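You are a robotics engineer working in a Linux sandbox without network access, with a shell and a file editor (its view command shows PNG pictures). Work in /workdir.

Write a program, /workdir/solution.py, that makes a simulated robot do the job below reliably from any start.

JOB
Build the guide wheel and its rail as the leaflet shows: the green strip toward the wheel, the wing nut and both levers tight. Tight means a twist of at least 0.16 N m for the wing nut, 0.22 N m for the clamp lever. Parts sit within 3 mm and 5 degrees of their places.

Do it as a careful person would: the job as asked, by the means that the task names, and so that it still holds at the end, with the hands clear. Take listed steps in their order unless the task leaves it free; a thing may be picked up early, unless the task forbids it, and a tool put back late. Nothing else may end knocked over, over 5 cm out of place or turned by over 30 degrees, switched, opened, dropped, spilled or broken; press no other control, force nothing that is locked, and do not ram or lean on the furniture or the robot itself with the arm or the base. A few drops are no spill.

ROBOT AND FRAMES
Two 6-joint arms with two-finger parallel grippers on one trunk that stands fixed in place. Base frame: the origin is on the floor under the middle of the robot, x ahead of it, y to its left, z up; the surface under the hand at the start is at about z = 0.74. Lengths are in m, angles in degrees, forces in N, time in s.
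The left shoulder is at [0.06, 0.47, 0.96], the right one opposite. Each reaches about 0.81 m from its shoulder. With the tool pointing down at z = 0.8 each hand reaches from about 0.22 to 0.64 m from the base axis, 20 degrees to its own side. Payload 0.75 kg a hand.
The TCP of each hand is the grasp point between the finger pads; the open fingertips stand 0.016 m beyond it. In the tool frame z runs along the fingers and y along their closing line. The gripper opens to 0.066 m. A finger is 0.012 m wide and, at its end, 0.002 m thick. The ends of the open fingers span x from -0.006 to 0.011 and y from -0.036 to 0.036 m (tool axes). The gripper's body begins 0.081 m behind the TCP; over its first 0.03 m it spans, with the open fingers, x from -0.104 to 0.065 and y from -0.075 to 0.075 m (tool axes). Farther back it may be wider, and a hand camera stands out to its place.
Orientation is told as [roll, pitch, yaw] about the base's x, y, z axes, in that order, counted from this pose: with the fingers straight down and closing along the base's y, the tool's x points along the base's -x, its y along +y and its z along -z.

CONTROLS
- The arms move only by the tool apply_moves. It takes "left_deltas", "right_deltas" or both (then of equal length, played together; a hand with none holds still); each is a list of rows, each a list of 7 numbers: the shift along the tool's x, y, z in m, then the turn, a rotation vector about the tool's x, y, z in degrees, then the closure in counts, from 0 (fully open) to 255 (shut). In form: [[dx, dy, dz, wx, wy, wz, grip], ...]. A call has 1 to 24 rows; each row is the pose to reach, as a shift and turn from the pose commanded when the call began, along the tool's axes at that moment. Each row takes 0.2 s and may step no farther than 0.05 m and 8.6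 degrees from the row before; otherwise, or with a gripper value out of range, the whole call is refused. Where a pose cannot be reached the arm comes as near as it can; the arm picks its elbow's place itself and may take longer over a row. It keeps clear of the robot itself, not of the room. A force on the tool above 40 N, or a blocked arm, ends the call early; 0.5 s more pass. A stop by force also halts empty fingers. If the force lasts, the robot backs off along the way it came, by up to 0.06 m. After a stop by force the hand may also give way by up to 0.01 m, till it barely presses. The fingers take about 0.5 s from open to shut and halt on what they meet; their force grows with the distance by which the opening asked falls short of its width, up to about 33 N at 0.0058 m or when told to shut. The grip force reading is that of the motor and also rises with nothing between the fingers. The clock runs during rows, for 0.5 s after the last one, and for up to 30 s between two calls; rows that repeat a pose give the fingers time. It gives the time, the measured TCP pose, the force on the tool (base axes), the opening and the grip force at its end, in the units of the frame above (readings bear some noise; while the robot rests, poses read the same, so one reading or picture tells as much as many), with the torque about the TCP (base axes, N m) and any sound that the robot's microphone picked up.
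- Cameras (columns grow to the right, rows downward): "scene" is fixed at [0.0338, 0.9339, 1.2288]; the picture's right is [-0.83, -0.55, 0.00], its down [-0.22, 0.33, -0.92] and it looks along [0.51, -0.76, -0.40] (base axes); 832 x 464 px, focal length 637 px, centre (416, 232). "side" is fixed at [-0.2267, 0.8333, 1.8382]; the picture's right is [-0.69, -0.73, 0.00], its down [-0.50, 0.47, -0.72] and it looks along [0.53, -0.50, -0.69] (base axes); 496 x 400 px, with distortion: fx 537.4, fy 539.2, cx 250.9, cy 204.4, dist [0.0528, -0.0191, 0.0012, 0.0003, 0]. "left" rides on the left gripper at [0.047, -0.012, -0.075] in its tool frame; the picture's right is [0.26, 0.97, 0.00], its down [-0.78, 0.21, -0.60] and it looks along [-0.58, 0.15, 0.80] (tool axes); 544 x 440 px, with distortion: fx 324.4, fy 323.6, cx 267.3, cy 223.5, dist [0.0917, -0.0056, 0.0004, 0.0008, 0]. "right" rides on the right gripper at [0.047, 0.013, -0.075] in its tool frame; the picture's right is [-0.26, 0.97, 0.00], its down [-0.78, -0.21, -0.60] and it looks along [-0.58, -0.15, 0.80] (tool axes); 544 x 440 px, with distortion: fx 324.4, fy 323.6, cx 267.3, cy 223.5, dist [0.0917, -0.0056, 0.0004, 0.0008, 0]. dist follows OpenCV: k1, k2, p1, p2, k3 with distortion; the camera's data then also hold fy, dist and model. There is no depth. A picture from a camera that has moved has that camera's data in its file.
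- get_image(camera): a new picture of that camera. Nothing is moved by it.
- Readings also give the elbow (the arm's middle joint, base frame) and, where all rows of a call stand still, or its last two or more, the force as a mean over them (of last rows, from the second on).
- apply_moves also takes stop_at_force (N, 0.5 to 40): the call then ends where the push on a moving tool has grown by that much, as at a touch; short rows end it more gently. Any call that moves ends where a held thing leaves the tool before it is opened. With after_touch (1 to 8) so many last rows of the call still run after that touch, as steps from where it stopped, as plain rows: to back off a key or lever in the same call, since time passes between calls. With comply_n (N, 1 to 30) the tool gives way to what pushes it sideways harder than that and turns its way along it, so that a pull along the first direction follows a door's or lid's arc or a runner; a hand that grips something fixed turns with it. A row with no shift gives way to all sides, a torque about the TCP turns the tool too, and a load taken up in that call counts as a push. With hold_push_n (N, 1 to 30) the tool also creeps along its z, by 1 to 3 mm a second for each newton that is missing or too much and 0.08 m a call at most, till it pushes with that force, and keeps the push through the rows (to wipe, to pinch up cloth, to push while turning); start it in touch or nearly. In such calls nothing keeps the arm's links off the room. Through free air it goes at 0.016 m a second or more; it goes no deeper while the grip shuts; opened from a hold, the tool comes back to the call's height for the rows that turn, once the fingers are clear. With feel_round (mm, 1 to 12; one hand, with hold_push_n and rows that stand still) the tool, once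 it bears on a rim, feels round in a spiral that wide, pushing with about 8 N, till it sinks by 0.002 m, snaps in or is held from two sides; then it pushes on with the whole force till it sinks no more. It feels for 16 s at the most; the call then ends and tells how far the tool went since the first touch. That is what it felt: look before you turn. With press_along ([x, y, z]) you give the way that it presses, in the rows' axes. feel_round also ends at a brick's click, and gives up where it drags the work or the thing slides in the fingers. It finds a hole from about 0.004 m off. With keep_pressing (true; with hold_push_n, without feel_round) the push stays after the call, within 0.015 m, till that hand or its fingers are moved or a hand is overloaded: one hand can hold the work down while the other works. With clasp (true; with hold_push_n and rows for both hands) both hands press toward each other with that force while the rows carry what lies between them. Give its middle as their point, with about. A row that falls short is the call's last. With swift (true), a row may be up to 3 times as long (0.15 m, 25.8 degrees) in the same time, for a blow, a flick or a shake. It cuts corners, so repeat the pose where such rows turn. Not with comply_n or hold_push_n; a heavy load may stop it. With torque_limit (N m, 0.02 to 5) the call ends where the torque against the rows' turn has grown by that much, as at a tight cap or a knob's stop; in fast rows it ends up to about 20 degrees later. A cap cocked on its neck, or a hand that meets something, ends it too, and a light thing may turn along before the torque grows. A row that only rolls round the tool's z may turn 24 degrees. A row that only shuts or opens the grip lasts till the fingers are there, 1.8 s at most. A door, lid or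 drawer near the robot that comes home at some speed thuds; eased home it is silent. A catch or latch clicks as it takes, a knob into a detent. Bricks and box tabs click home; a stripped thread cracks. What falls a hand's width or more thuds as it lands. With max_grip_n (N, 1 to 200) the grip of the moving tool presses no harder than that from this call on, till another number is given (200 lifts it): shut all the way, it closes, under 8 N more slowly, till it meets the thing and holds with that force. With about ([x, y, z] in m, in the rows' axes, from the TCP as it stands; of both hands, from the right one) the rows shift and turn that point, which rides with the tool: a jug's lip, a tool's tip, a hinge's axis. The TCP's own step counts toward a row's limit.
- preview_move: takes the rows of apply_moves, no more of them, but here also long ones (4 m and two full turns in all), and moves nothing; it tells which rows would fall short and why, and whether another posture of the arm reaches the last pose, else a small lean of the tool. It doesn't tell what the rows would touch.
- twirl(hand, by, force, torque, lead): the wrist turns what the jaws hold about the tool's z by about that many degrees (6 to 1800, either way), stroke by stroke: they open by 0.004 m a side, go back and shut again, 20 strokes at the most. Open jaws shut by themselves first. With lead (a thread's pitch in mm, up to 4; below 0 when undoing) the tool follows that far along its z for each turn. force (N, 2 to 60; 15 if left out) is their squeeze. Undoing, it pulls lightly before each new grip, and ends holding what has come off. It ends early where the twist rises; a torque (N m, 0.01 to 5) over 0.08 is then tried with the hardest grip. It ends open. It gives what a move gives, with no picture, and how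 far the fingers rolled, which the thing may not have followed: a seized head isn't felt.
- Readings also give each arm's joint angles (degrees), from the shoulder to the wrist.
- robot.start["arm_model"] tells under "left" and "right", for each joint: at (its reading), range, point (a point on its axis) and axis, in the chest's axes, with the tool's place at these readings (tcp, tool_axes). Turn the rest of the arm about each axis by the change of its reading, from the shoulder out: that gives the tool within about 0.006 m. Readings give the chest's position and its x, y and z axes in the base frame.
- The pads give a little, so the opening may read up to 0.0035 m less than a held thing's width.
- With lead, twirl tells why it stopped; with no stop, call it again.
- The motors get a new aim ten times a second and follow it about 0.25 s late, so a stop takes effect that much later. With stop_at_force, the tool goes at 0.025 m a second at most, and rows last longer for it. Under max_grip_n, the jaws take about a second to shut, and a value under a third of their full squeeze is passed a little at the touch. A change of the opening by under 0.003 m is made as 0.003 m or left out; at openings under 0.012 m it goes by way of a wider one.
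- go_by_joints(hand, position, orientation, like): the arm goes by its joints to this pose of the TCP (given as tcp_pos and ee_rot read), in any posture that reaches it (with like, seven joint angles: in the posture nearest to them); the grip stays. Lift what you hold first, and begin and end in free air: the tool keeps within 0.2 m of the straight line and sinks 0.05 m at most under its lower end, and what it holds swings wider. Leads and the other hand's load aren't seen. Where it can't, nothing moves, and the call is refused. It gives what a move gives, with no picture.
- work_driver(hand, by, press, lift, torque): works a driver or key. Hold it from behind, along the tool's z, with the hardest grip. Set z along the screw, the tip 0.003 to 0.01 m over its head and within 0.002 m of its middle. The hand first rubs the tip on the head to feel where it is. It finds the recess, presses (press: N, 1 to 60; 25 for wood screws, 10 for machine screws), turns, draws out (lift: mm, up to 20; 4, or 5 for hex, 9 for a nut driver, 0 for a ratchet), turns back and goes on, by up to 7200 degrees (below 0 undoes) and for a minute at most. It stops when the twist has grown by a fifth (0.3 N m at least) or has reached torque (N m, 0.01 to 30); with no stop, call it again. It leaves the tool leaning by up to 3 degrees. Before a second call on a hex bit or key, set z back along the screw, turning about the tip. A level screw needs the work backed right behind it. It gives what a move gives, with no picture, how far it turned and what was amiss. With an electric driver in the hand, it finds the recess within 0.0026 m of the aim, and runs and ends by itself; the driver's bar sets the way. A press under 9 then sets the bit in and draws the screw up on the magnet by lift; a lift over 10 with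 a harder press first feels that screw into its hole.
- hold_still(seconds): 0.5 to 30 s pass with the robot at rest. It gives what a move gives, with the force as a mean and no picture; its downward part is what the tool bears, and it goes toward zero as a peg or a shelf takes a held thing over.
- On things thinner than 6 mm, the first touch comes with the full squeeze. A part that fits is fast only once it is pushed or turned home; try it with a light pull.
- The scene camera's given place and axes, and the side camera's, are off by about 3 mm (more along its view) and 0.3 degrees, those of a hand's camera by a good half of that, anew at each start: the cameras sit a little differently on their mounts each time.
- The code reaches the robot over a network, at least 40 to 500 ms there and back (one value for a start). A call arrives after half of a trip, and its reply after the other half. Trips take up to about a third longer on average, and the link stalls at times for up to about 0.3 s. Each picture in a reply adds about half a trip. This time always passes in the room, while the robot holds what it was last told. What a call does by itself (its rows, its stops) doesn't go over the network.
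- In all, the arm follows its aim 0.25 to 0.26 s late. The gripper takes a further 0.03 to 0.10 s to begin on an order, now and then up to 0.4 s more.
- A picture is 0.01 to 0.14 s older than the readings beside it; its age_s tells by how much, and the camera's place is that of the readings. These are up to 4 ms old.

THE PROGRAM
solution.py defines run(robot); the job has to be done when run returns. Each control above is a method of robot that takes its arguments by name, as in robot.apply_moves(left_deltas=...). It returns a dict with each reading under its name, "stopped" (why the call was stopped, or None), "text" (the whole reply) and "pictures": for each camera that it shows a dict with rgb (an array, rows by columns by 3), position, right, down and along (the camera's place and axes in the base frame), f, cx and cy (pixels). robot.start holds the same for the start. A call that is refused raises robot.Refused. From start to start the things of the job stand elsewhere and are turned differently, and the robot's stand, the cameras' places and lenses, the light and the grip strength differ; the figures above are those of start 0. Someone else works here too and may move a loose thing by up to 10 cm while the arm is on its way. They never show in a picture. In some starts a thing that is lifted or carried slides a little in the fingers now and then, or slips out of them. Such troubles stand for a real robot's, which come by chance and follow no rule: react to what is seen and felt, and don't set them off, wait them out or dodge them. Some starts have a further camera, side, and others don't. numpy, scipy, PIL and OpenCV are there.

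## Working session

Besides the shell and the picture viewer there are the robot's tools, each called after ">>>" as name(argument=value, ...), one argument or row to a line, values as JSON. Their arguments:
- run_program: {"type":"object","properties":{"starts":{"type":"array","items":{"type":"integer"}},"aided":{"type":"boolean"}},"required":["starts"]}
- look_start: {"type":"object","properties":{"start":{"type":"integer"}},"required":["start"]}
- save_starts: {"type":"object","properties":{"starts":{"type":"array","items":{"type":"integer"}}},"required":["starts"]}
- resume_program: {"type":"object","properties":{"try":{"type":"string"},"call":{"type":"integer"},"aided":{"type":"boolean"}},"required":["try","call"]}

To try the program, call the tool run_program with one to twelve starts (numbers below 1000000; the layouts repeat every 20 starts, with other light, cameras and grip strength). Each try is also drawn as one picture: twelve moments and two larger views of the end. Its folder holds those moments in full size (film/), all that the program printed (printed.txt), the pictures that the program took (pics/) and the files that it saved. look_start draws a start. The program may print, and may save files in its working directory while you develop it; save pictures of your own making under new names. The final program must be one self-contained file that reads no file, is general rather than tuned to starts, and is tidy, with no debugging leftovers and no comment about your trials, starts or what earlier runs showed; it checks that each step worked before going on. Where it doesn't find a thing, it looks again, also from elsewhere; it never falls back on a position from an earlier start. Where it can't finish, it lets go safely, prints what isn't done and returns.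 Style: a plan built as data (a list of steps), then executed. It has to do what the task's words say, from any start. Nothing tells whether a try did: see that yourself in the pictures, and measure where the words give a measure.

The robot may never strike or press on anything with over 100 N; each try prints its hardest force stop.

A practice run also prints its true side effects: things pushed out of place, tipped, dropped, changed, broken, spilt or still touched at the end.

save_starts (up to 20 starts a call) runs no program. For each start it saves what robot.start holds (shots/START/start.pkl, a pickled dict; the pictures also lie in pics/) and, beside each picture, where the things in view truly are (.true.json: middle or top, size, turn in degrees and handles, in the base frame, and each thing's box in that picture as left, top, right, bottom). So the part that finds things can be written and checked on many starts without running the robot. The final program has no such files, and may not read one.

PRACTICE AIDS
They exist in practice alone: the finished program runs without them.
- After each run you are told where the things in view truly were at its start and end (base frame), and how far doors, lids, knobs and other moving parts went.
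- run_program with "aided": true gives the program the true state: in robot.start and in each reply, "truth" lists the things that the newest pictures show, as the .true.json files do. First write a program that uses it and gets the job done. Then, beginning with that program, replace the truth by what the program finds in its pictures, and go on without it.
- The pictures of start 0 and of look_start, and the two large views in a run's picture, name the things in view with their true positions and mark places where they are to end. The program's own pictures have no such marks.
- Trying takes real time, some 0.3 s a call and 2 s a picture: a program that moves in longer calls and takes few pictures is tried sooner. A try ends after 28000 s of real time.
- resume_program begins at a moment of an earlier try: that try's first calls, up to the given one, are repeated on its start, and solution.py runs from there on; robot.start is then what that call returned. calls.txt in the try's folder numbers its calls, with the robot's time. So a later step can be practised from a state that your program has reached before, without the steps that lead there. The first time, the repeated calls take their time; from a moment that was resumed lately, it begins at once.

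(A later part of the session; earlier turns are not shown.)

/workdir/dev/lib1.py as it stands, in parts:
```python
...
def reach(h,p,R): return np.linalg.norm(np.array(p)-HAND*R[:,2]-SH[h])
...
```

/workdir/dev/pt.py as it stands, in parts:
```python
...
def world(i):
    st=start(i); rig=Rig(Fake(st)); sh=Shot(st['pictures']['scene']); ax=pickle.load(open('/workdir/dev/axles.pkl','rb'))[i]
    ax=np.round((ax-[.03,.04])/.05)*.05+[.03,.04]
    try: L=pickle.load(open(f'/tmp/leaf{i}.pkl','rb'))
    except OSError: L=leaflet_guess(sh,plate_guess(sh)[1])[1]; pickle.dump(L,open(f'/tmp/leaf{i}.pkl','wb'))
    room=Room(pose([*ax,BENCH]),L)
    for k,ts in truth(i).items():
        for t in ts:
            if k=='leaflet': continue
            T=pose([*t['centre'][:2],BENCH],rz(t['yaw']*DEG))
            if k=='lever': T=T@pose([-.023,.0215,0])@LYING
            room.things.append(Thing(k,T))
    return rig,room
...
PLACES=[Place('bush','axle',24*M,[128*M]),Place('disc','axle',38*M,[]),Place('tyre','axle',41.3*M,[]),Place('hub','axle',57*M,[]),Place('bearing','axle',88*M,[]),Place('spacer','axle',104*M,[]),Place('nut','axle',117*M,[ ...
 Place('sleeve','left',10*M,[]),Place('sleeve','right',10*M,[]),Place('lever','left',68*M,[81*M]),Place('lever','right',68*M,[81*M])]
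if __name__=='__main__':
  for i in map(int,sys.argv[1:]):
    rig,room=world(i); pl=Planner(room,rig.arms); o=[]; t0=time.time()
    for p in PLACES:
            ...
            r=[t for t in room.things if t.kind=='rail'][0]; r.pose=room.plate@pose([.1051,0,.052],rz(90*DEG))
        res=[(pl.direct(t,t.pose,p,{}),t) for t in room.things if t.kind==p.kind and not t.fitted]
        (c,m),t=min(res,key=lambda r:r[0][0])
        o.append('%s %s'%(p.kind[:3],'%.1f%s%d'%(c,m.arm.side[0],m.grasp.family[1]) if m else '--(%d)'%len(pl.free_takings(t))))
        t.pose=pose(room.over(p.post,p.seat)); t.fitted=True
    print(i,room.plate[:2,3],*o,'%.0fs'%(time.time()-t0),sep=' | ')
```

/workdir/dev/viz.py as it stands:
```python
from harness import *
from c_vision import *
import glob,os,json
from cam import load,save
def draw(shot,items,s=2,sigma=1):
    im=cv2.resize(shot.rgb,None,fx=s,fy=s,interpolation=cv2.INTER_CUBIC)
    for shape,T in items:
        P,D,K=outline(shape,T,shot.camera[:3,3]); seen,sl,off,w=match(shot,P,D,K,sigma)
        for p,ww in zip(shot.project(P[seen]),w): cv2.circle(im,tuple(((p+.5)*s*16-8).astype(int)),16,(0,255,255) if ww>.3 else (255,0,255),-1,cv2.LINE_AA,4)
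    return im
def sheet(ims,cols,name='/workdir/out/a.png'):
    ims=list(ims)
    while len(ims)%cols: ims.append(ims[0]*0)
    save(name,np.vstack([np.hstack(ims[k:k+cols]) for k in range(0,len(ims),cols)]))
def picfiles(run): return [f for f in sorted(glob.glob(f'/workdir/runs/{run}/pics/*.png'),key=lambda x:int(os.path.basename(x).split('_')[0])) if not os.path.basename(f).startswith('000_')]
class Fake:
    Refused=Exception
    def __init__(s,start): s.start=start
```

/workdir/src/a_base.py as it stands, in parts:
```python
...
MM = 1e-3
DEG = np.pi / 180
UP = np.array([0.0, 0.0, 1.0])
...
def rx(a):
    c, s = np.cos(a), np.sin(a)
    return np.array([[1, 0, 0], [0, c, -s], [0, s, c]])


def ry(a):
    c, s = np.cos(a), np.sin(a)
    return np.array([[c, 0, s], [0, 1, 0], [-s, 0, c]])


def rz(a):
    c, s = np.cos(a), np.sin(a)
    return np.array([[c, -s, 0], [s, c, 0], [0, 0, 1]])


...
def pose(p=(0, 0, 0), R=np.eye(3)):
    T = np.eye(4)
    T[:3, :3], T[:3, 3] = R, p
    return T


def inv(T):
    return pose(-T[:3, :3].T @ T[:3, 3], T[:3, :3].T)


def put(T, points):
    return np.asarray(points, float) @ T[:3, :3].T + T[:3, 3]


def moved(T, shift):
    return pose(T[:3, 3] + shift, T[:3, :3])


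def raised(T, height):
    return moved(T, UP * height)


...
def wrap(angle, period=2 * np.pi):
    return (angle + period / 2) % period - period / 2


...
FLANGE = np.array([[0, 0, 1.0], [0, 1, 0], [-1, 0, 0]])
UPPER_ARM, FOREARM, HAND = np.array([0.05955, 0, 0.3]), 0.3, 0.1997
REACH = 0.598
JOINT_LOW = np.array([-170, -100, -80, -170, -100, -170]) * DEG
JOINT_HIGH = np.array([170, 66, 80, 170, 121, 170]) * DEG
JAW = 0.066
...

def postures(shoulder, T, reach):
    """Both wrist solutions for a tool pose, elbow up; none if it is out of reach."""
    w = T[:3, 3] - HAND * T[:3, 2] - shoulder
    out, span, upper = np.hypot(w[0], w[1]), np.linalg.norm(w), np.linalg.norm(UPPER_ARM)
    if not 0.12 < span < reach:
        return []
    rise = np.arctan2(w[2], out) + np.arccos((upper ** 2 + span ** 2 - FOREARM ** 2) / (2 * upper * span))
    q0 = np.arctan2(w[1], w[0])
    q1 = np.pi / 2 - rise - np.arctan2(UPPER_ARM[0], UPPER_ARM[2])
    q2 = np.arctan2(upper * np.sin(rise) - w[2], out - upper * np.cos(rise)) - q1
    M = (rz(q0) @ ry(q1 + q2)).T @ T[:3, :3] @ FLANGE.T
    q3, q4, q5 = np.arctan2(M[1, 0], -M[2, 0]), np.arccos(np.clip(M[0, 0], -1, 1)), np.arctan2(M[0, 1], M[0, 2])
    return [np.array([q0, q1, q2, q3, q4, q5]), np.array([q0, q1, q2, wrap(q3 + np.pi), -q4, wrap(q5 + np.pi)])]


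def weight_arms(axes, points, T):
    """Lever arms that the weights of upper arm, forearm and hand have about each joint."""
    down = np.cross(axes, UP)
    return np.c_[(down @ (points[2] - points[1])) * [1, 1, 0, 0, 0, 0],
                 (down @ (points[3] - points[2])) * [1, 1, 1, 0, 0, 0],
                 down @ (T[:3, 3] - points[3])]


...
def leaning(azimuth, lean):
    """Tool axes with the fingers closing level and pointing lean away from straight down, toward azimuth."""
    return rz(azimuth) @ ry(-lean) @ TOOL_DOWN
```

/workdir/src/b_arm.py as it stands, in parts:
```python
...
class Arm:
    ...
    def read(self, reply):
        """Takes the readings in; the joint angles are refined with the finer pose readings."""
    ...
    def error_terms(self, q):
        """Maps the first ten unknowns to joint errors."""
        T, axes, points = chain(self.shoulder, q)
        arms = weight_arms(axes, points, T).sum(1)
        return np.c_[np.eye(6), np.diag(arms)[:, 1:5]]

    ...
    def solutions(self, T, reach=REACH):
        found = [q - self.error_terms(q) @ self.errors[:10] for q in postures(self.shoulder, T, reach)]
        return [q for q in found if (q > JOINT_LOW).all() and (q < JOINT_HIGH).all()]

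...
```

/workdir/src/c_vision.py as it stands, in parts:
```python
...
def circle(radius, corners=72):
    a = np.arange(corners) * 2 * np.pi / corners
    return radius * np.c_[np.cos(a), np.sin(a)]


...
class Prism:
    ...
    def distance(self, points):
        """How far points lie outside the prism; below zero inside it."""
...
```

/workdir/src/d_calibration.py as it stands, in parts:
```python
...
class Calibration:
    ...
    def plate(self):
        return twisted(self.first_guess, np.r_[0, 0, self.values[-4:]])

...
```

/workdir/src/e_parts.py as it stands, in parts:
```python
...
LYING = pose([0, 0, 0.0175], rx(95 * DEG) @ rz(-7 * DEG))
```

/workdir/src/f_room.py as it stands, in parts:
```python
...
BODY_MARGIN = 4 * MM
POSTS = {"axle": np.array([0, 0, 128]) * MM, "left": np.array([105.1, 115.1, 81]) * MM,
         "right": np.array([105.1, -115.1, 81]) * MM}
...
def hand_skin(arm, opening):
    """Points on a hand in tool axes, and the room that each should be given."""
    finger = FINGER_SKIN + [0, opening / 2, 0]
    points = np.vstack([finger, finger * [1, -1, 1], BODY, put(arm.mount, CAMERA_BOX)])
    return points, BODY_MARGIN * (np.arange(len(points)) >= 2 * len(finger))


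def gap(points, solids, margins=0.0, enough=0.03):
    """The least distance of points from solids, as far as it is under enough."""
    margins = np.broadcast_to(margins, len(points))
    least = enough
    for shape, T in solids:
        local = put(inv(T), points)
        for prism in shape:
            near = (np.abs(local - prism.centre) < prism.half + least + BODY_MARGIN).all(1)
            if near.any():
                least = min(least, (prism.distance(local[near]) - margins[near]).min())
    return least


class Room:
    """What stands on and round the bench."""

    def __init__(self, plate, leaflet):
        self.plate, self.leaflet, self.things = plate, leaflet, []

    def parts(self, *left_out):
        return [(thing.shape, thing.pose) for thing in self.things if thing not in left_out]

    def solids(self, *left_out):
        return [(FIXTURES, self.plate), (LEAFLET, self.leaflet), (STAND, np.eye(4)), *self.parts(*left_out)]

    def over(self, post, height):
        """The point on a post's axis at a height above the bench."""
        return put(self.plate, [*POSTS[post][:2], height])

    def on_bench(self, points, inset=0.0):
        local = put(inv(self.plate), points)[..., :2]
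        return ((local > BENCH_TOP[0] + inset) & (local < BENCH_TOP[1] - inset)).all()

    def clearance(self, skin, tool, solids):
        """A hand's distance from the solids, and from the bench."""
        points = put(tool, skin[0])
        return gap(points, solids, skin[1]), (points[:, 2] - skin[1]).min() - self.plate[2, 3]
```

View /workdir/out/a.png

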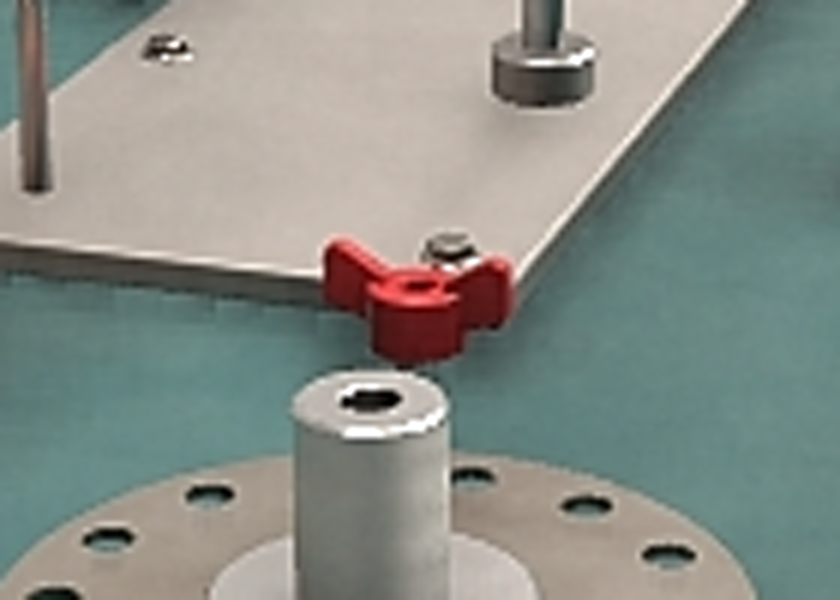

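```bash
cd /workdir; python3 - <<'E'
s=open('src/a_base.py').read()
a=s.index("def postures"); b=s.index("def weight_arms")
s=s[:a]+'''def postures(shoulder, T, reach):
    """Both wrist solutions, elbow up, for one tool pose or many; not a number where a pose is out of reach."""
    x, y, z = np.moveaxis(T[..., :3, 3] - HAND * T[..., :3, 2] - shoulder, -1, 0)
    out, upper = np.hypot(x, y), np.linalg.norm(UPPER_ARM)
    span = np.hypot(out, z)
    span = np.where((span > 0.12) & (span < reach), span, np.nan)
    rise = np.arctan2(z, out) + np.arccos((upper ** 2 + span ** 2 - FOREARM ** 2) / (2 * upper * span))
    q0, q1 = np.arctan2(y, x), np.pi / 2 - rise - np.arctan2(UPPER_ARM[0], UPPER_ARM[2])
    dip = np.arctan2(upper * np.sin(rise) - z, out - upper * np.cos(rise))
    along = np.stack([np.cos(q0) * np.cos(dip), np.sin(q0) * np.cos(dip), -np.sin(dip)], -1)
    across = np.stack([-np.sin(q0), np.cos(q0), 0 * q0], -1)
    M = np.stack([along, across, np.cross(along, across)], -2) @ T[..., :3, :3] @ FLANGE.T
    q3, q4 = np.arctan2(M[..., 1, 0], -M[..., 2, 0]), np.arccos(np.clip(M[..., 0, 0], -1, 1))
    q5 = np.arctan2(M[..., 0, 1], M[..., 0, 2])
    return np.stack([np.stack([q0, q1, dip - q1, q3, q4, q5], -1),
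                     np.stack([q0, q1, dip - q1, wrap(q3 + np.pi), -q4, wrap(q5 + np.pi)], -1)], -2)


'''+s[b:]
s=s.replace('''def moved(T, shift):
    return pose(T[:3, 3] + shift, T[:3, :3])
''','''def moved(T, shift):
    T = np.array(T)
    T[..., :3, 3] += shift
    return T
''')
open('src/a_base.py','w').write(s)
s=open('src/b_arm.py').read()
s=s.replace('''        found = [q - self.error_terms(q) @ self.errors[:10] for q in postures(self.shoulder, T, reach)]
''','''        found = [q - self.error_terms(q) @ self.errors[:10] for q in postures(self.shoulder, T, reach) if q[1] == q[1]]
'''.replace("q[1] == q[1]","np.isfinite(q[1])").replace("for q in postures","\n                 for q in postures").replace("] \n","]\n"))
open('src/b_arm.py','w').write(s)
E
cat > src/g_planner.py <<'E'
from f_room import *  # DEV
from collections import namedtuple  # DEV


# ---------------------------------------------------------------- choosing grasps

PAD = np.array([3, 0, 6]) * MM
Grasp = namedtuple("Grasp", "hold width opening cost family")
Place = namedtuple("Place", "kind post seat catches")
Move = namedtuple("Move", "arm grasp joints goal")


def pinch(height, azimuth, lean, aside=0):
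    """The tool's pose in a part's frame, with the middle of the pads at a height (mm) on its axis or beside it."""
    R = leaning(azimuth * DEG, lean * DEG)
    return pose(UP * height * MM + R @ ([0, aside * MM, 0] - PAD), R)


def grasps(width, heights, leans, best, azimuths=None, aside=(0,), play=(26, 12), frame=np.eye(4), toll=0, fits=True):
    """Pinches of a part, the first heights and plays being the better; those that fit it alike share a family."""
    return [Grasp(frame @ pinch(height, azimuth, lean, offset), width * MM, min((width + room) * MM, JAW),
                  toll + 0.6 * i + 1.2 * j + ((lean - best) / 15) ** 2,
                  fits and (height, lean, offset, azimuths and azimuth))
            for i, height in enumerate(heights) for j, room in enumerate(play) for lean in leans
            for offset in aside for azimuth in azimuths or range(0, 360, 10)]


LEANS = range(15, 56, 5)
ENDWAYS = (-20, -10, 0, 10, 20, 160, 170, 180, 190, 200)
SIDEWAYS = rx(-np.pi / 2)
GRASPS = {
    "bush": grasps(31.7, [14, 16], LEANS, 30),
    "disc": grasps(30, [38, 45], LEANS, 25),
    "tyre": grasps(18.4, [28, 33, 38], LEANS, 30, aside=(-44.6, 44.6), play=[18]),
    "hub": grasps(51.8, [38], LEANS, 25, play=[14]),
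    "bearing": grasps(31.4, [20], LEANS, 25),
    "spacer": grasps(23.8, [13.5], LEANS, 25),
    "nut": grasps(24, [13.5], LEANS, 20, ENDWAYS)
    + grasps(47.2, [25], range(0, 51, 10), 10, (90, 270), play=[18], toll=1, fits=False)
    + [grasp for x in (-18, 18) for grasp in grasps(6, [23], range(0, 51, 10), 10, ENDWAYS, play=[14],
                                                    frame=pose([x * MM, 0, 0]), toll=2, fits=False)],
    "sleeve": grasps(32.7, [28, 38], LEANS, 25),
    "rail": grasps(35, [14], range(0, 51, 10), 10, (0, 180), frame=pose([0, 4.3 * MM, 0]), fits=False),
    "lever": grasps(31.6, [10], range(45, 61, 5), 50, [-90], play=[18])
    + grasps(30, [16, 11, 21], range(50, 131, 10), 85, (-100, -90, -80), fits=False)
    + grasps(30, [16, 11, 21], range(-130, -49, 10), -85, (80, 90, 100), fits=False)
    + grasps(43, [0, 5], range(0, 51, 10), 10, ENDWAYS, frame=pose([0, 0, 21.5 * MM], SIDEWAYS), toll=0.5, fits=False)
    + grasps(9, [5, 9], range(0, 51, 10), 10, ENDWAYS, frame=pose([0.032, 0, 0.0385], SIDEWAYS), toll=1.5, fits=False),
}
WEIGHTS = {"disc": 5.0, "tyre": 2.0, "hub": 1.0, "sleeve": 1.0, "rail": 3.3}
THREADED = ("nut", "lever")


def backed(T, distance):
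    return T @ pose([0, 0, -distance])


def approach(tool):
    """The poses by which the open hand comes to a grasp; it looks from the first."""
    return [backed(raised(tool, 14 * MM), 60 * MM), raised(tool, 14 * MM), tool]


def let_go(grasp):
    """The opening that frees a part."""
    return min(grasp.opening, grasp.width + max((grasp.opening - grasp.width) / 2, 9 * MM))


def strain(q):
    """How awkward postures are: stretched out, with a straight wrist, twisted far or near a joint's end."""
    beyond = np.maximum(q - JOINT_HIGH, JOINT_LOW - q).max(-1) / DEG
    _, _, elbow, twist, bend, roll = np.moveaxis(q / DEG, -1, 0)
    cost = ((np.minimum(elbow + 55, 0) / 11) ** 2 + (np.minimum(np.abs(bend) - 28, 0) / 14) ** 2
            + 0.6 * (twist / 90) ** 2 + 0.3 * (roll / 120) ** 2 + (np.maximum(beyond + 14, 0) / 6) ** 2)
    return np.where(beyond < -3, cost, np.inf)


def follow(arm, poses):
    """Strain and first joint readings of the easier way through poses, for one run of poses or many."""
    q = postures(arm.shoulder, np.array(poses), REACH) - arm.errors[:6]
    smooth = (np.abs(np.diff(q, axis=0)) < 50 * DEG).all((0, -1))
    cost = np.where(smooth, strain(q).max(0), np.inf)
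    return cost.min(-1), np.take_along_axis(q[0], cost.argmin(-1)[..., None, None], -2)[..., 0, :]


def cheapest(options, extra, bound=np.inf):
    """The least total cost and its option, of (cost, option) pairs whose extra cost is worked out on demand."""
    best = (bound, None)
    for cost, option in sorted(options, key=lambda pair: pair[0]):
        if cost >= best[0]:
            break
        total = cost + extra(option)
        if total < best[0]:
            best = total, option
    return best


class Planner:
    """Finds an arm, a grasp and, where need be, a stop on the bench that get a part to its place."""

    def __init__(self, room, arms, thing, ahead=()):
        self.room, self.arms, self.thing = room, arms, thing
        self.solids = room.solids(thing) + list(ahead)
        self.grasps = GRASPS[thing.kind]
        self.holds = np.array([grasp.hold for grasp in self.grasps])
        self.known = {}

    def crowding(self, arm, poses, opening, solids):
        """The cost of passing close to things with the hand; what lies under it may be closer."""
        skin, least = hand_skin(arm, opening), np.inf
        for tool in poses:
            least = min(least, self.room.clearance(skin, raised(tool, 3 * MM), solids))
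            if least < 2 * MM:
                return np.inf
        return (max(6 * MM - least, 0) / (2 * MM)) ** 2

    def reaches(self, arm, T):
        """Strain and joint readings of every grasp on the part at pose T."""
        tools = T @ self.holds
        cost, q = follow(arm, approach(tools))
        level = (tools[:, 2, 2] < -0.45) & (np.abs(tools[:, 2, 1]) < 0.25)
        return np.where(level, cost + 10 * tools[:, 2, 1] ** 2, np.inf), q

    def takings(self, T):
        """Rough costs of the moves that begin with the part at pose T."""
        return [(cost + grasp.cost, Move(arm, grasp, q, None)) for arm in self.arms.values()
                for grasp, cost, q in zip(self.grasps, *self.reaches(arm, T)) if cost < np.inf]

    def room_for(self, move, T):
        """The crowding of a grasp on the part at pose T."""
        key = move.arm.side, id(move.grasp), T.tobytes()
        if key not in self.known:
            poses, solids = approach(T @ move.grasp.hold)[::-1], [(self.thing.shape, T), *self.solids]
            self.known[key] = self.crowding(move.arm, poses, move.grasp.opening, solids)
        return self.known[key]

    def fitting(self, arm, place, grasp):
        """Cost, and the part's seated pose with the first joint readings, of the best way down a post."""
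        goals = np.array([pose(self.room.over(place.post, place.seat), rz(a * DEG)) for a in range(0, 360, 10)])
        tools, tip = goals @ grasp.hold, POSTS[place.post][2] - place.seat
        last = raised(tools, tip - 4 * MM) if place.kind in THREADED else tools
        poses = np.array([raised(tools, tip + 22 * MM), raised(tools, tip), *approach(last)[::-1]])
        costs, joints = follow(arm, poses)
        cost, i = cheapest(zip(costs, range(len(goals))),
                           lambda i: self.crowding(arm, poses[2:, i], let_go(grasp), self.solids))
        return cost, None if i is None else (goals[i], joints[i])

    def direct(self, T, place, bound=np.inf):
        """The best single move from pose T to a place."""
        def far_end(move):
            key = move.arm.side, move.grasp.family, place.post
            if key not in self.known:
                self.known[key] = self.fitting(move.arm, place, move.grasp)[0]
            return self.known[key]

        options = [(cost + far_end(move), move) for cost, move in self.takings(T) if move.grasp.family]
        return cheapest(options, lambda move: self.room_for(move, T), bound)

    def easiest_taking(self):
        return cheapest(self.takings(self.thing.pose), lambda move: self.room_for(move, self.thing.pose))

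    def shifting(self, goal, bound=np.inf):
        """The best move that lays the part down at goal."""
        start = self.thing.pose
        options = []
        for arm in self.arms.values():
            (first, joints), (second, _) = self.reaches(arm, start), self.reaches(arm, goal)
            options += [(cost + grasp.cost, Move(arm, grasp, q, goal))
                        for grasp, cost, q in zip(self.grasps, first + second, joints) if cost < np.inf]
        return cheapest(options, lambda move: self.room_for(move, start) + (
            self.room_for(move, goal) if self.room_for(move, start) < np.inf else 0), bound)
E
python3 - <<'E'
s=open('/workdir/src/f_room.py').read()
a=s.index("    def clearance")
s=s[:a]+'''    def clearance(self, skin, tool, solids, enough=0.01):
        """A hand's distance from the solids and the bench."""
        points = put(tool, skin[0])
        return gap(points, solids, skin[1], min((points[:, 2] - skin[1]).min() - self.plate[2, 3], enough))
'''
a=s.index("def gap"); b=s.index("class Room")
s=s[:a]+'''def gap(points, solids, margins=0.0, enough=0.03):
    """The least distance of points from solids, as far as it is under enough."""
    margins = np.broadcast_to(margins, len(points))
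    low, high, least = points.min(0), points.max(0), enough
    for shape, T in solids:
        for prism in shape:
            centre, half = put(T, prism.centre), np.abs(T[:3, :3]) @ prism.half + max(least, 0) + BODY_MARGIN
            if (centre - half < high).all() and (centre + half > low).all():
                near = (np.abs(points - centre) < half).all(1)
                if near.any():
                    least = min(least, (prism.distance(put(inv(T), points[near])) - margins[near]).min())
    return least


'''+s[b:]
open('/workdir/src/f_room.py','w').write(s)
s=open('/workdir/dev/pt.py').read()
s=s.replace("pl=Planner(room,rig.arms); ","").replace("pl.direct(t,t.pose,p,{})","Planner(room,rig.arms,t).direct(t.pose,p)").replace("'--(%d)'%len(pl.free_takings(t))","'--'")
s=s.replace("        t.pose=pose(room.over","        if p in PLACES[-4::2] or not m and p.post=='axle': o.append('take '+','.join('%.1f'%Planner(room,rig.arms,r[1]).easiest_taking()[0] for r in res))\n        t.pose=pose(room.over")
s=s.replace("            if k=='lever': T=","            if k=='lever' and t['centre'][2]>.755: T=T@pose([-.023,.0215,0.001])@LYING@pose(R=rz(9*DEG))\n            elif k=='lever': T=")
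open('/workdir/dev/pt.py','w').write(s)
E
cd dev; python3 pt.py 0 1 2 3 4 5 6 7 8 9 > /tmp/a.txt & python3 pt.py 10 11 12 13 14 15 16 17 18 19 > /tmp/b.txt; wait; cat /tmp/a.txt /tmp/b.txt
```

```text
0 | [0.53 0.04] | bus 2.7r40 | dis 0.3l25 | tyr 1.7l35 | hub 0.1l25 | bea 1.6r40 | spa 0.7l20 | nut 0.4l20 | sle -- | take 4.6,0.1 | sle 3.6r40 | lev -- | take 0.2,2.0 | lev -- | 5s
1 | [ 0.53 -0.01] | bus 0.7r35 | dis 0.9l35 | tyr -- | take inf | hub 0.7l30 | bea 0.7r25 | spa 0.7l30 | nut 1.2l30 | sle -- | take 0.1,0.0 | sle 1.2r35 | lev -- | take inf,2.0 | lev 5.2r60 | 2s
2 | [0.43 0.04] | bus 0.3r30 | dis 0.4l20 | tyr 1.9r35 | hub 0.1l20 | bea 0.4r20 | spa 0.3l20 | nut 0.5l15 | sle -- | take 0.5,0.5 | sle 0.5r25 | lev -- | take 0.2,2.7 | lev 4.6r60 | 10s
3 | [ 0.48 -0.06] | bus 0.6r30 | dis 1.1l35 | tyr 1.9l40 | hub 0.9l35 | bea 0.2r25 | spa 3.9l40 | nut 1.1l30 | sle 1.3l35 | take 0.0,0.5 | sle 0.5r25 | lev 6.3r55 | take 0.4,0.1 | lev -- | 4s
4 | [ 0.43 -0.11] | bus 0.4r30 | dis 1.7l40 | tyr 1.8l40 | hub 2.1l40 | bea 0.6r25 | spa 2.0l35 | nut 2.0l35 | sle 1.9r35 | take 0.2,0.5 | sle 0.5r20 | lev 1.7r60 | take 0.3,0.2 | lev 1.0r60 | 4s
5 | [ 0.48 -0.01] | bus 0.5r30 | dis 0.3l25 | tyr 1.7l35 | hub 0.0l25 | bea 0.3r20 | spa 0.3l20 | nut 0.3l20 | sle -- | take inf,0.3 | sle 0.4r25 | lev -- | take 4.8,0.2 | lev 2.2r60 | 5s
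6 | [ 0.43 -0.01] | bus 0.5r30 | dis 0.4l20 | tyr 2.1l25 | hub 0.0l25 | bea 0.6r25 | spa 0.7l20 | nut 0.3l15 | sle -- | take 0.0,0.3 | sle 0.3r20 | lev -- | take 0.2,inf | lev -- | 6s
7 | [0.43 0.04] | bus 0.5r30 | dis 0.5l25 | tyr 2.0l25 | hub 0.0l25 | bea 0.2r20 | spa 0.5l20 | nut 0.3l15 | sle 0.5l30 | take 0.4,0.3 | sle -- | lev -- | take 0.1,0.3 | lev -- | 7s
8 | [ 0.53 -0.11] | bus 0.6r30 | dis -- | take 0.0 | tyr 8.3l55 | hub 7.6l55 | bea 0.6r25 | spa 0.2r25 | nut 6.9l50 | sle -- | take 0.4,0.0 | sle 0.0r25 | lev -- | take inf,1.0 | lev -- | 3s
9 | [ 0.43 -0.01] | bus 0.6r30 | dis 0.5l25 | tyr 1.8l35 | hub 0.1l20 | bea 0.2r20 | spa 0.7l20 | nut 2.7l15 | sle -- | take 0.9,0.4 | sle 0.5r25 | lev -- | take 0.2,0.4 | lev 1.6r60 | 5s
10 | [ 0.48 -0.01] | bus 0.5r30 | dis 0.3l25 | tyr 1.8r35 | hub 0.0l25 | bea 0.6r25 | spa 0.4l30 | nut 1.6l20 | sle -- | take 0.4,7.2 | sle 7.8r50 | lev -- | take 0.2,0.5 | lev -- | 7s
11 | [ 0.43 -0.06] | bus 0.3l30 | dis 0.4l25 | tyr 1.7l35 | hub 0.2l30 | bea 0.4r20 | spa 0.5l25 | nut 0.9l25 | sle -- | take 0.2,0.5 | sle 0.5r25 | lev 3.7r60 | take 0.2,0.1 | lev -- | 5s
12 | [0.43 0.04] | bus 0.4r30 | dis 0.5l25 | tyr 2.0l25 | hub 0.5l25 | bea 0.5r20 | spa 0.5l20 | nut 0.3l15 | sle -- | take 1.8,0.0 | sle 0.0r25 | lev -- | take 0.1,0.2 | lev -- | 7s
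13 | [ 0.43 -0.01] | bus 0.7r30 | dis 0.4l20 | tyr 2.1l40 | hub 0.1l25 | bea 0.4r20 | spa 0.7l20 | nut 8.6l50 | sle -- | take 0.5,0.2 | sle 0.2r20 | lev -- | take 1.1,0.2 | lev -- | 6s
14 | [0.48 0.09] | bus 3.5r40 | dis 0.4l20 | tyr 2.0l25 | hub 0.0l25 | bea 3.5r40 | spa 0.4l20 | nut 0.3l15 | sle -- | take 0.1,0.1 | sle 2.7r40 | lev -- | take 0.2,4.2 | lev -- | 6s
15 | [0.48 0.04] | bus 0.8r35 | dis 0.4l20 | tyr 2.0l35 | hub 0.2l20 | bea 0.4r30 | spa 0.4l25 | nut -- | take 1.1 | sle 0.1l20 | take 0.1,0.4 | sle 1.0r35 | lev -- | take inf,0.2 | lev -- | 6s
16 | [ 0.48 -0.06] | bus 0.4r30 | dis 1.0l35 | tyr 1.8l40 | hub 0.6l35 | bea 0.6r25 | spa 0.9l30 | nut 1.2l30 | sle -- | take 0.5,0.4 | sle 0.4r25 | lev 6.3r55 | take 0.1,0.5 | lev -- | 5s
17 | [0.48 0.04] | bus 4.1r40 | dis 0.3l20 | tyr 2.0l25 | hub 0.0l25 | bea 0.6r30 | spa 0.7l20 | nut 0.5l15 | sle -- | take 0.1,0.3 | sle 1.0r35 | lev -- | take 0.2,0.2 | lev 1.9r60 | 6s
18 | [ 0.48 -0.01] | bus 0.4r30 | dis 0.3l25 | tyr 1.8l35 | hub 0.0l25 | bea 0.4r20 | spa 0.3l20 | nut 0.5l20 | sle 0.1l30 | take 0.0,2.0 | sle 2.1r35 | lev -- | take inf,0.1 | lev 1.3r60 | 5s
19 | [ 0.53 -0.06] | bus 0.6r30 | dis 3.2l45 | tyr 2.8l40 | hub 3.6l40 | bea 0.5r20 | spa 0.6r30 | nut 2.9l40 | sle -- | take 0.2,0.2 | sle 0.6r30 | lev -- | take 1.5,inf | lev -- | 3s
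```

```bash
cd /workdir/dev; cat > pt2.py <<'E'
from pt import *
for i in range(20):
    rig,room=world(i); o=[]
    for t in room.things:
        pl=Planner(room,rig.arms,t); c,m=pl.easiest_taking()
        if c>2.2:
            tk=pl.takings(t.pose); d=min(np.hypot(*(t.middle-a.shoulder)[:2]) for a in rig.arms.values())
            why={}
            for cc,mm in tk[:400]:
                sk=hand_skin(mm.arm,mm.grasp.opening); g={}
                for nm,s in [('fix',room.solids()[0]),('leaf',room.solids()[1])]+[(x.kind+('*' if x is t else ''),(x.shape,x.pose)) for x in room.things]:
                    v=min(gap(put(raised(p,3*MM),sk[0]),[s],sk[1]) for p in approach(t.pose@mm.grasp.hold))
                    if v<2*MM: why[nm]=why.get(nm,0)+1
            o.append('%s %.1f d=%.3f n=%d %s %s'%(t.kind,c,d,len(tk),(put(inv(room.plate),t.pose[:3,3])[:2]*1e3).round(),why))
    print(i,*o,sep=' | ')
E
python3 pt2.py
```

```text
0 | sleeve 4.6 d=0.703 n=50 [ 197. -289.] {}
1 | tyre inf d=0.737 n=0 [235. 264.] {} | lever inf d=0.713 n=0 [ 172. -221.] {}
2 | lever 2.7 d=0.645 n=148 [ 250. -329.] {'lever*': 52}
3 | spacer 3.9 d=0.689 n=34 [243. 342.] {}
4
5 | sleeve inf d=0.723 n=0 [ 219. -121.] {} | lever 4.8 d=0.667 n=39 [ 275. -411.] {'lever*': 24}
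6 | lever inf d=0.677 n=47 [179. -38.] {'fix': 47, 'lever*': 22}
7
8 | lever 8.8 d=0.664 n=24 [ 150. -181.] {'fix': 5}
9
10 | sleeve 7.2 d=0.715 n=10 [ 283. -328.] {}
11
12
13 | nut 8.2 d=0.699 n=8 [302. 287.] {'nut*': 2}
14 | bearing 3.2 d=0.688 n=42 [ 203. -269.] {} | lever 4.2 d=0.624 n=42 [ 171. -447.] {}
15 | lever inf d=0.706 n=0 [ 161. -122.] {}
16
17 | bush 3.8 d=0.694 n=56 [ 213. -226.] {}
18 | lever inf d=0.685 n=0 [ 165. -108.] {}
19 | hub 2.4 d=0.689 n=28 [200. 369.] {} | lever inf d=0.732 n=0 [ 262. -238.] {}
```

```bash
cd /workdir/dev; python3 - <<'E'
from pt import *
st=start(0); print(st['arm_model']['right'])
for i in range(0,20,3): print(start(i)['arm_model']['left']['range'], start(i)['chest position'])
E
```

```text
{'at': [54.97, 31.45, 0.0, 49.9, 0.02, 99.68, 54.7], 'range': [[-175.0, 175.0], [-104.0, 70.0], [0.0, 0.0], [2.0, 178.0], [-175.0, 175.0], [-105.0, 126.0], [-175.0, 175.0]], 'point': [[0.06, -0.47, -0.048], [0.06, -0.47, 0.0], [0.06, -0.47, 0.0], [0.179, -0.3002, 0.2249], [0.2925, -0.1383, 0.255], [0.3492, -0.0574, 0.27], [0.3481, -0.0589, 0.1653]], 'axis': [[0.0, 0.0, 1.0], [-0.8189, 0.574, 0.0], [0.0, 0.0, 0.0], [-0.8189, 0.574, 0.0], [0.5674, 0.8096, 0.1504], [-0.8189, 0.5739, 0.0003], [-0.0105, -0.0145, -0.9998]], 'slides': [False, False, False, False, False, False, False], 'tcp': [0.3472, -0.0602, 0.0703], 'tool_axes': [[-0.9999, -0.004, 0.0098], [-0.0041, 0.9999, -0.0144], [-0.0097, -0.0145, -0.9998]]}
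[[-175.0, 175.0], [-104.0, 70.0], [0.0, 0.0], [2.0, 178.0], [-175.0, 175.0], [-105.0, 126.0], [-175.0, 175.0]] [0.0, 0.0, 0.9599]
[[-175.0, 175.0], [-104.0, 70.0], [0.0, 0.0], [2.0, 178.0], [-175.0, 175.0], [-105.0, 126.0], [-175.0, 175.0]] [-0.0001, 0.0, 0.9599]
[[-175.0, 175.0], [-104.0, 70.0], [0.0, 0.0], [2.0, 178.0], [-175.0, 175.0], [-105.0, 126.0], [-175.0, 175.0]] [0.0001, 0.0, 0.96]
[[-175.0, 175.0], [-104.0, 70.0], [0.0, 0.0], [2.0, 178.0], [-175.0, 175.0], [-105.0, 126.0], [-175.0, 175.0]] [0.0002, 0.0, 0.9599]
[[-175.0, 175.0], [-104.0, 70.0], [0.0, 0.0], [2.0, 178.0], [-175.0, 175.0], [-105.0, 126.0], [-175.0, 175.0]] [0.0001, -0.0001, 0.9599]
[[-175.0, 175.0], [-104.0, 70.0], [0.0, 0.0], [2.0, 178.0], [-175.0, 175.0], [-105.0, 126.0], [-175.0, 175.0]] [-0.0001, -0.0, 0.9599]
[[-175.0, 175.0], [-104.0, 70.0], [0.0, 0.0], [2.0, 178.0], [-175.0, 175.0], [-105.0, 126.0], [-175.0, 175.0]] [-0.0, -0.0, 0.9599]
```

```bash
cd /workdir; sed -i 's/^JOINT_LOW = .*/JOINT_LOW = np.array([-172, -101, -80, -172, -102, -172]) * DEG/; s/^JOINT_HIGH = .*/JOINT_HIGH = np.array([172, 69.5, 85, 172, 123, 172]) * DEG/' src/a_base.py
python3 - <<'E'
s=open('/workdir/src/g_planner.py').read()
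s=s.replace("(np.maximum(beyond + 14, 0) / 6) ** 2)","(np.maximum(beyond + 8, 0) / 4) ** 2)").replace("beyond < -3","beyond < -0.5")
open('/workdir/src/g_planner.py','w').write(s)
E
cd dev; python3 pt2.py; cat > top.py <<'E'
from pt import *
def topview(room,arms,tools=(),s=700,x0=.2,x1=.95,y0=-.7,y1=.7):
    im=np.full((int((x1-x0)*s),int((y1-y0)*s),3),40,np.uint8); px=lambda P:np.c_[(y1-P[:,1])*s,(x1-P[:,0])*s].astype(np.int32)
    for shape,T in room.solids():
        for p in shape: cv2.polylines(im,[cv2.convexHull(px(put(T,p.skin(2*MM))))],True,(200,200,200),1)
    for a in arms.values():
        for r in (.6,.7,.73): cv2.circle(im,tuple(px(a.shoulder[None])[0]),int(r*s),(90,90,0),1)
    for arm,T,o in tools:
        for u in px(put(T,hand_skin(arm,o)[0])): cv2.circle(im,tuple(u),1,(0,255,255),-1)
    return im
if __name__=='__main__':
    ims=[]
    for i in map(int,sys.argv[1:]):
        rig,room=world(i); im=topview(room,rig.arms,s=680); cv2.putText(im,str(i),(5,25),0,1,(255,0,255),2); ims.append(im)
    sheet(ims,2)
E
python3 top.py 1 5 6 15 18 19
```

```text
0
1 | tyre 4.5 d=0.737 n=43 [235. 264.] {'tyre*': 19} | lever 11.7 d=0.713 n=8 [ 172. -221.] {'sleeve': 4}
2
3
4
5 | sleeve 3.6 d=0.723 n=46 [ 219. -121.] {'fix': 24}
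6 | lever inf d=0.677 n=72 [179. -38.] {'fix': 72, 'lever*': 32}
7
8 | lever 5.7 d=0.664 n=36 [ 150. -181.] {'fix': 7}
9
10 | sleeve 2.6 d=0.715 n=72 [ 283. -328.] {}
11
12
13 | nut 2.8 d=0.699 n=33 [302. 287.] {'nut*': 2}
14 | lever 2.8 d=0.624 n=60 [ 171. -447.] {}
15 | lever inf d=0.706 n=0 [ 161. -122.] {}
16
17
18 | lever 17.6 d=0.685 n=2 [ 165. -108.] {'fix': 1}
19 | lever inf d=0.732 n=0 [ 262. -238.] {}
```

View /workdir/out/a.png

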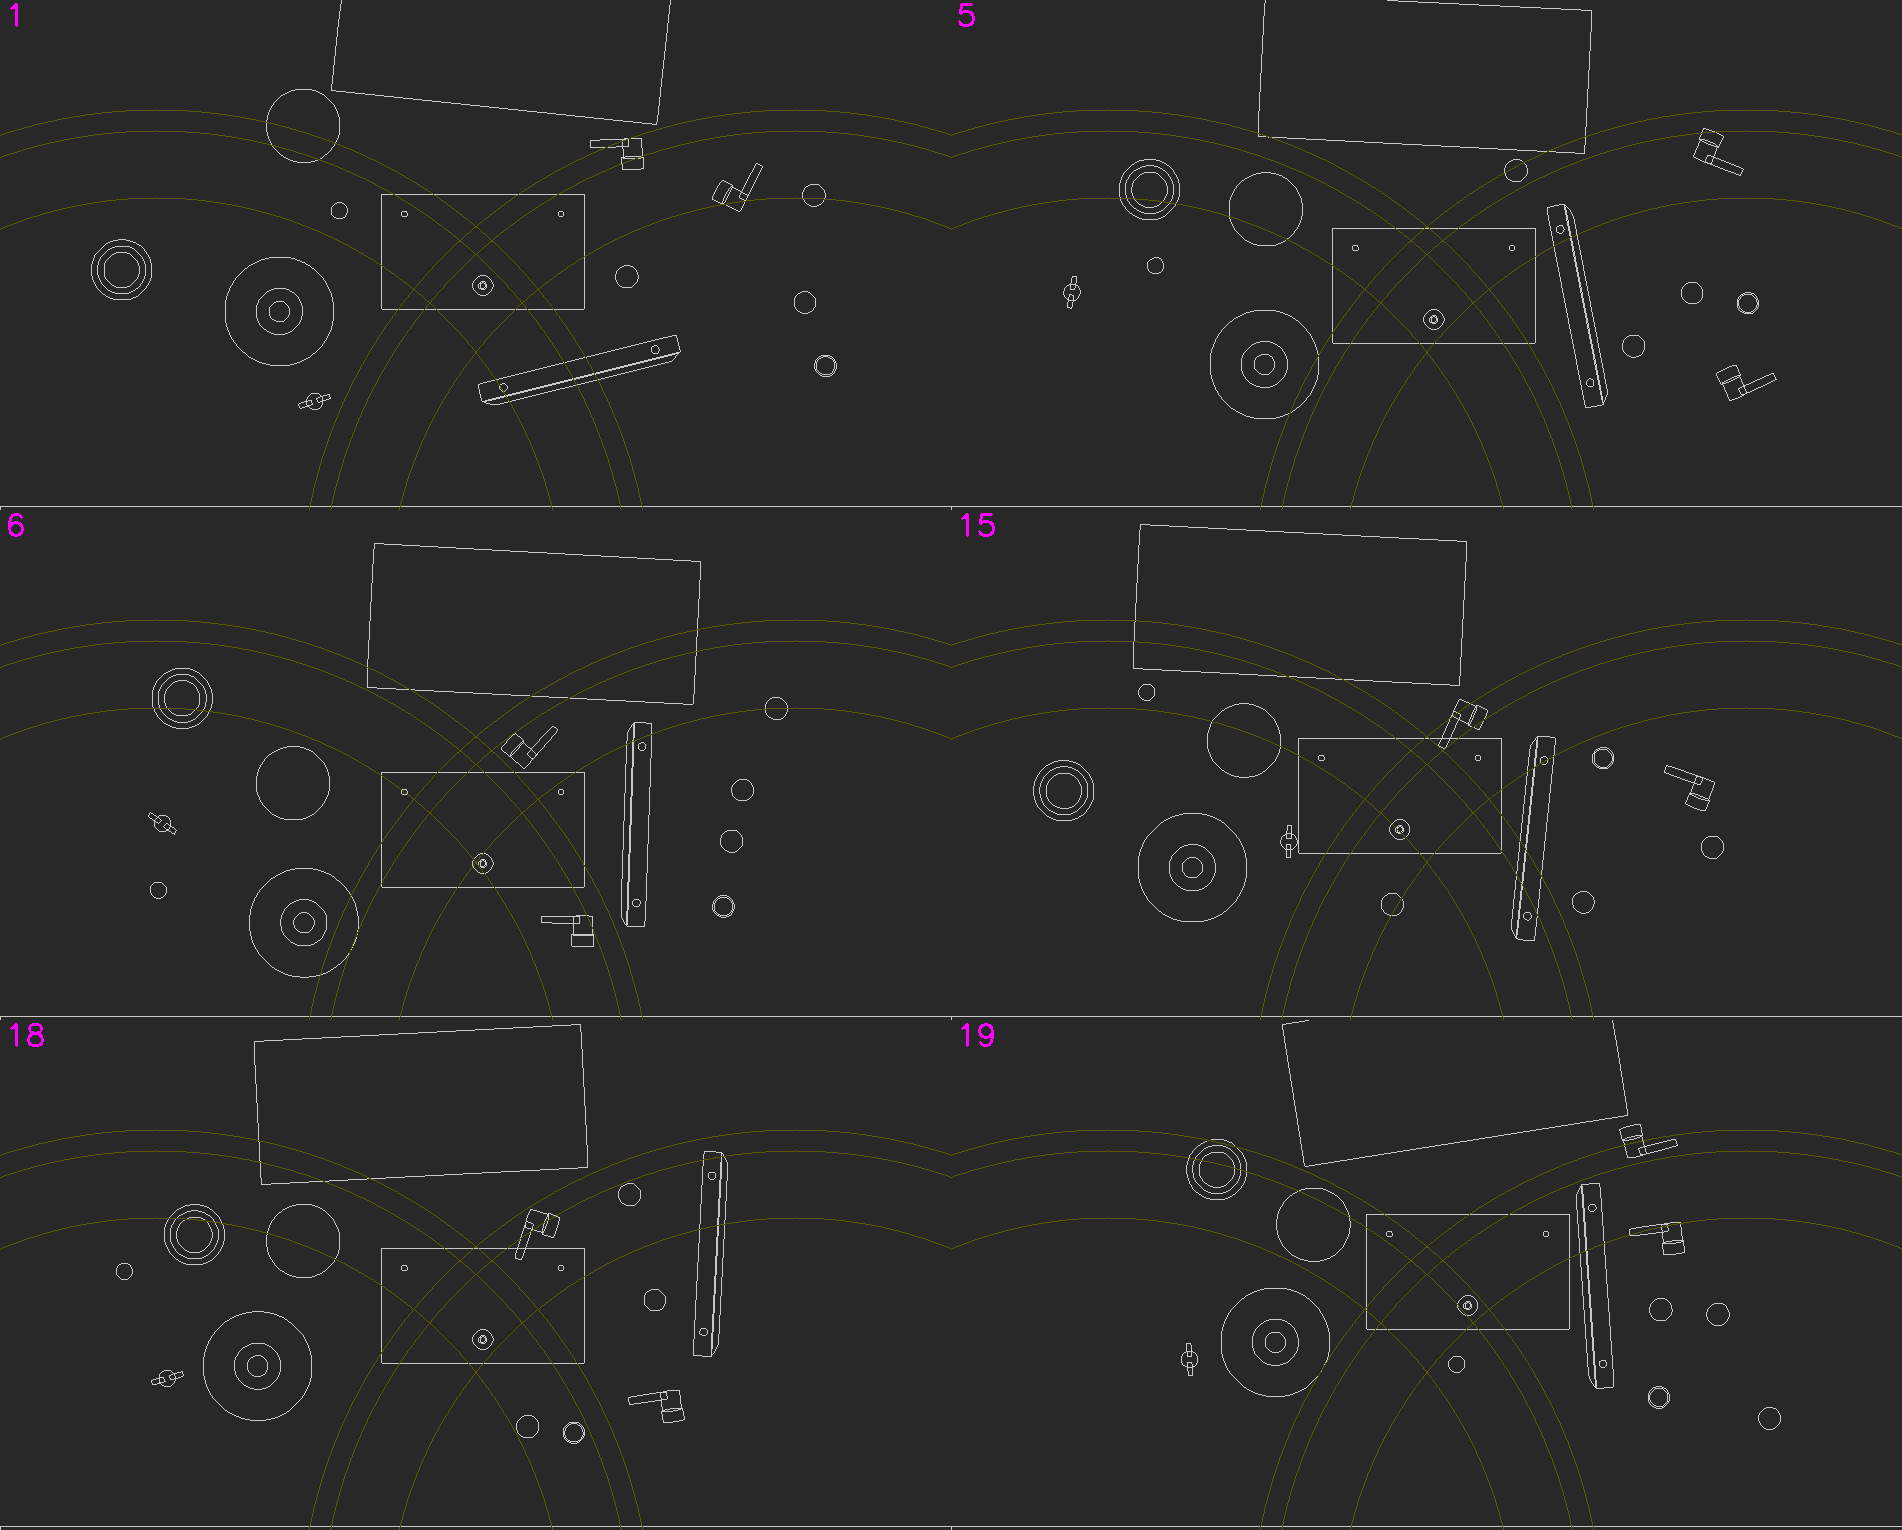

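```bash
cd /workdir; sed -i 's/172, 69.5, 85/172, 70.5, 85/' src/a_base.py; python3 - <<'E'
s=open('/workdir/src/g_planner.py').read()
a=s.index('    "lever": grasps('); b=s.index("WEIGHTS")
s=s[:a]+'''    "lever": grasps(31.6, [10], range(45, 61, 5), 50, [-90], play=[18])
    + [grasp for side in (1, -1) for rise in (0, 4) for skew in (0, -10, 10, -20, 20) for grasp in grasps(
        30 + abs(skew) / 4, [0, -5, 5], side * np.arange(35, 146, 5), 85 * side, [-90 * side], lenience=30,
        frame=pose([0, rise * MM, 16 * MM], ry(skew * DEG)), toll=rise / 4 + abs(skew) / 12, fits=False)]
    + grasps(43, [0, 5], range(0, 56, 5), 10, ENDWAYS, frame=pose([0, 0, 21.5 * MM], SIDEWAYS), toll=0.5, fits=False)
    + grasps(9, [5, 9], range(0, 56, 5), 10, ENDWAYS, frame=pose([0.032, 0, 0.0385], SIDEWAYS), toll=1.5, fits=False),
}
'''+s[b:]
s=s.replace("def grasps(width, heights, leans, best, azimuths=None, aside=(0,), play=(26, 12), frame=np.eye(4), toll=0, fits=True):","def grasps(width, heights, leans, best, azimuths=None, aside=(0,), play=(26, 12), frame=np.eye(4), toll=0,\n           lenience=15, fits=True):").replace("((lean - best) / 15) ** 2,","((lean - best) / lenience) ** 2,")
open('/workdir/src/g_planner.py','w').write(s)
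E
cd dev; sed -i "s/o.append('%s %.1f d=%.3f/o.append(('' if not m else '%s %s '%(m.arm.side,(m.joints\/DEG).round()))+'%s %.1f d=%.3f/; s/tk\[:400\]/tk[:100]/" pt2.py; time python3 pt2.py
```

```text
0
1 | left [-15.  50. -21. -48.  19.  59.] tyre 4.0 d=0.737 n=56 [235. 264.] {'tyre*': 23} | right [ 25.  50. -24. -26.  29.  29.] lever 4.9 d=0.713 n=234 [ 172. -221.] {}
2
3
4
5 | right [ 28.  49. -24.  -3.  20.   3.] sleeve 3.2 d=0.723 n=52 [ 219. -121.] {'fix': 26}
6 | right [ 27.  54. -34.  36.  49. -59.] lever 5.8 d=0.677 n=830 [179. -38.] {'fix': 100, 'lever*': 85, 'rail': 16}
7
8 | right [ 16.  50. -32.   3.  48. -21.] lever 2.9 d=0.664 n=744 [ 150. -181.] {'fix': 61, 'lever*': 12}
9
10 | right [ 11.  49. -21.  -2.  17.   3.] sleeve 2.4 d=0.715 n=78 [ 283. -328.] {}
11
12
13 | left [-12.  50. -23. -23.  26.  33.] nut 2.4 d=0.699 n=36 [302. 287.] {'nut*': 2}
14
15 | right [ 30.  49. -20.  33.  20. -43.] lever 9.2 d=0.706 n=116 [ 161. -122.] {'fix': 78, 'lever*': 53, 'rail': 38}
16
17
18 | right [ 22.  52. -25.  49.  38. -73.] lever 6.8 d=0.685 n=170 [ 165. -108.] {'fix': 78, 'lever*': 52, 'bush': 4}
19 | lever inf d=0.732 n=82 [ 262. -238.] {'sleeve': 8, 'lever': 46, 'lever*': 82, 'rail': 12}
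real	0m38.273s
user	0m38.003s
sys	0m0.365s
```

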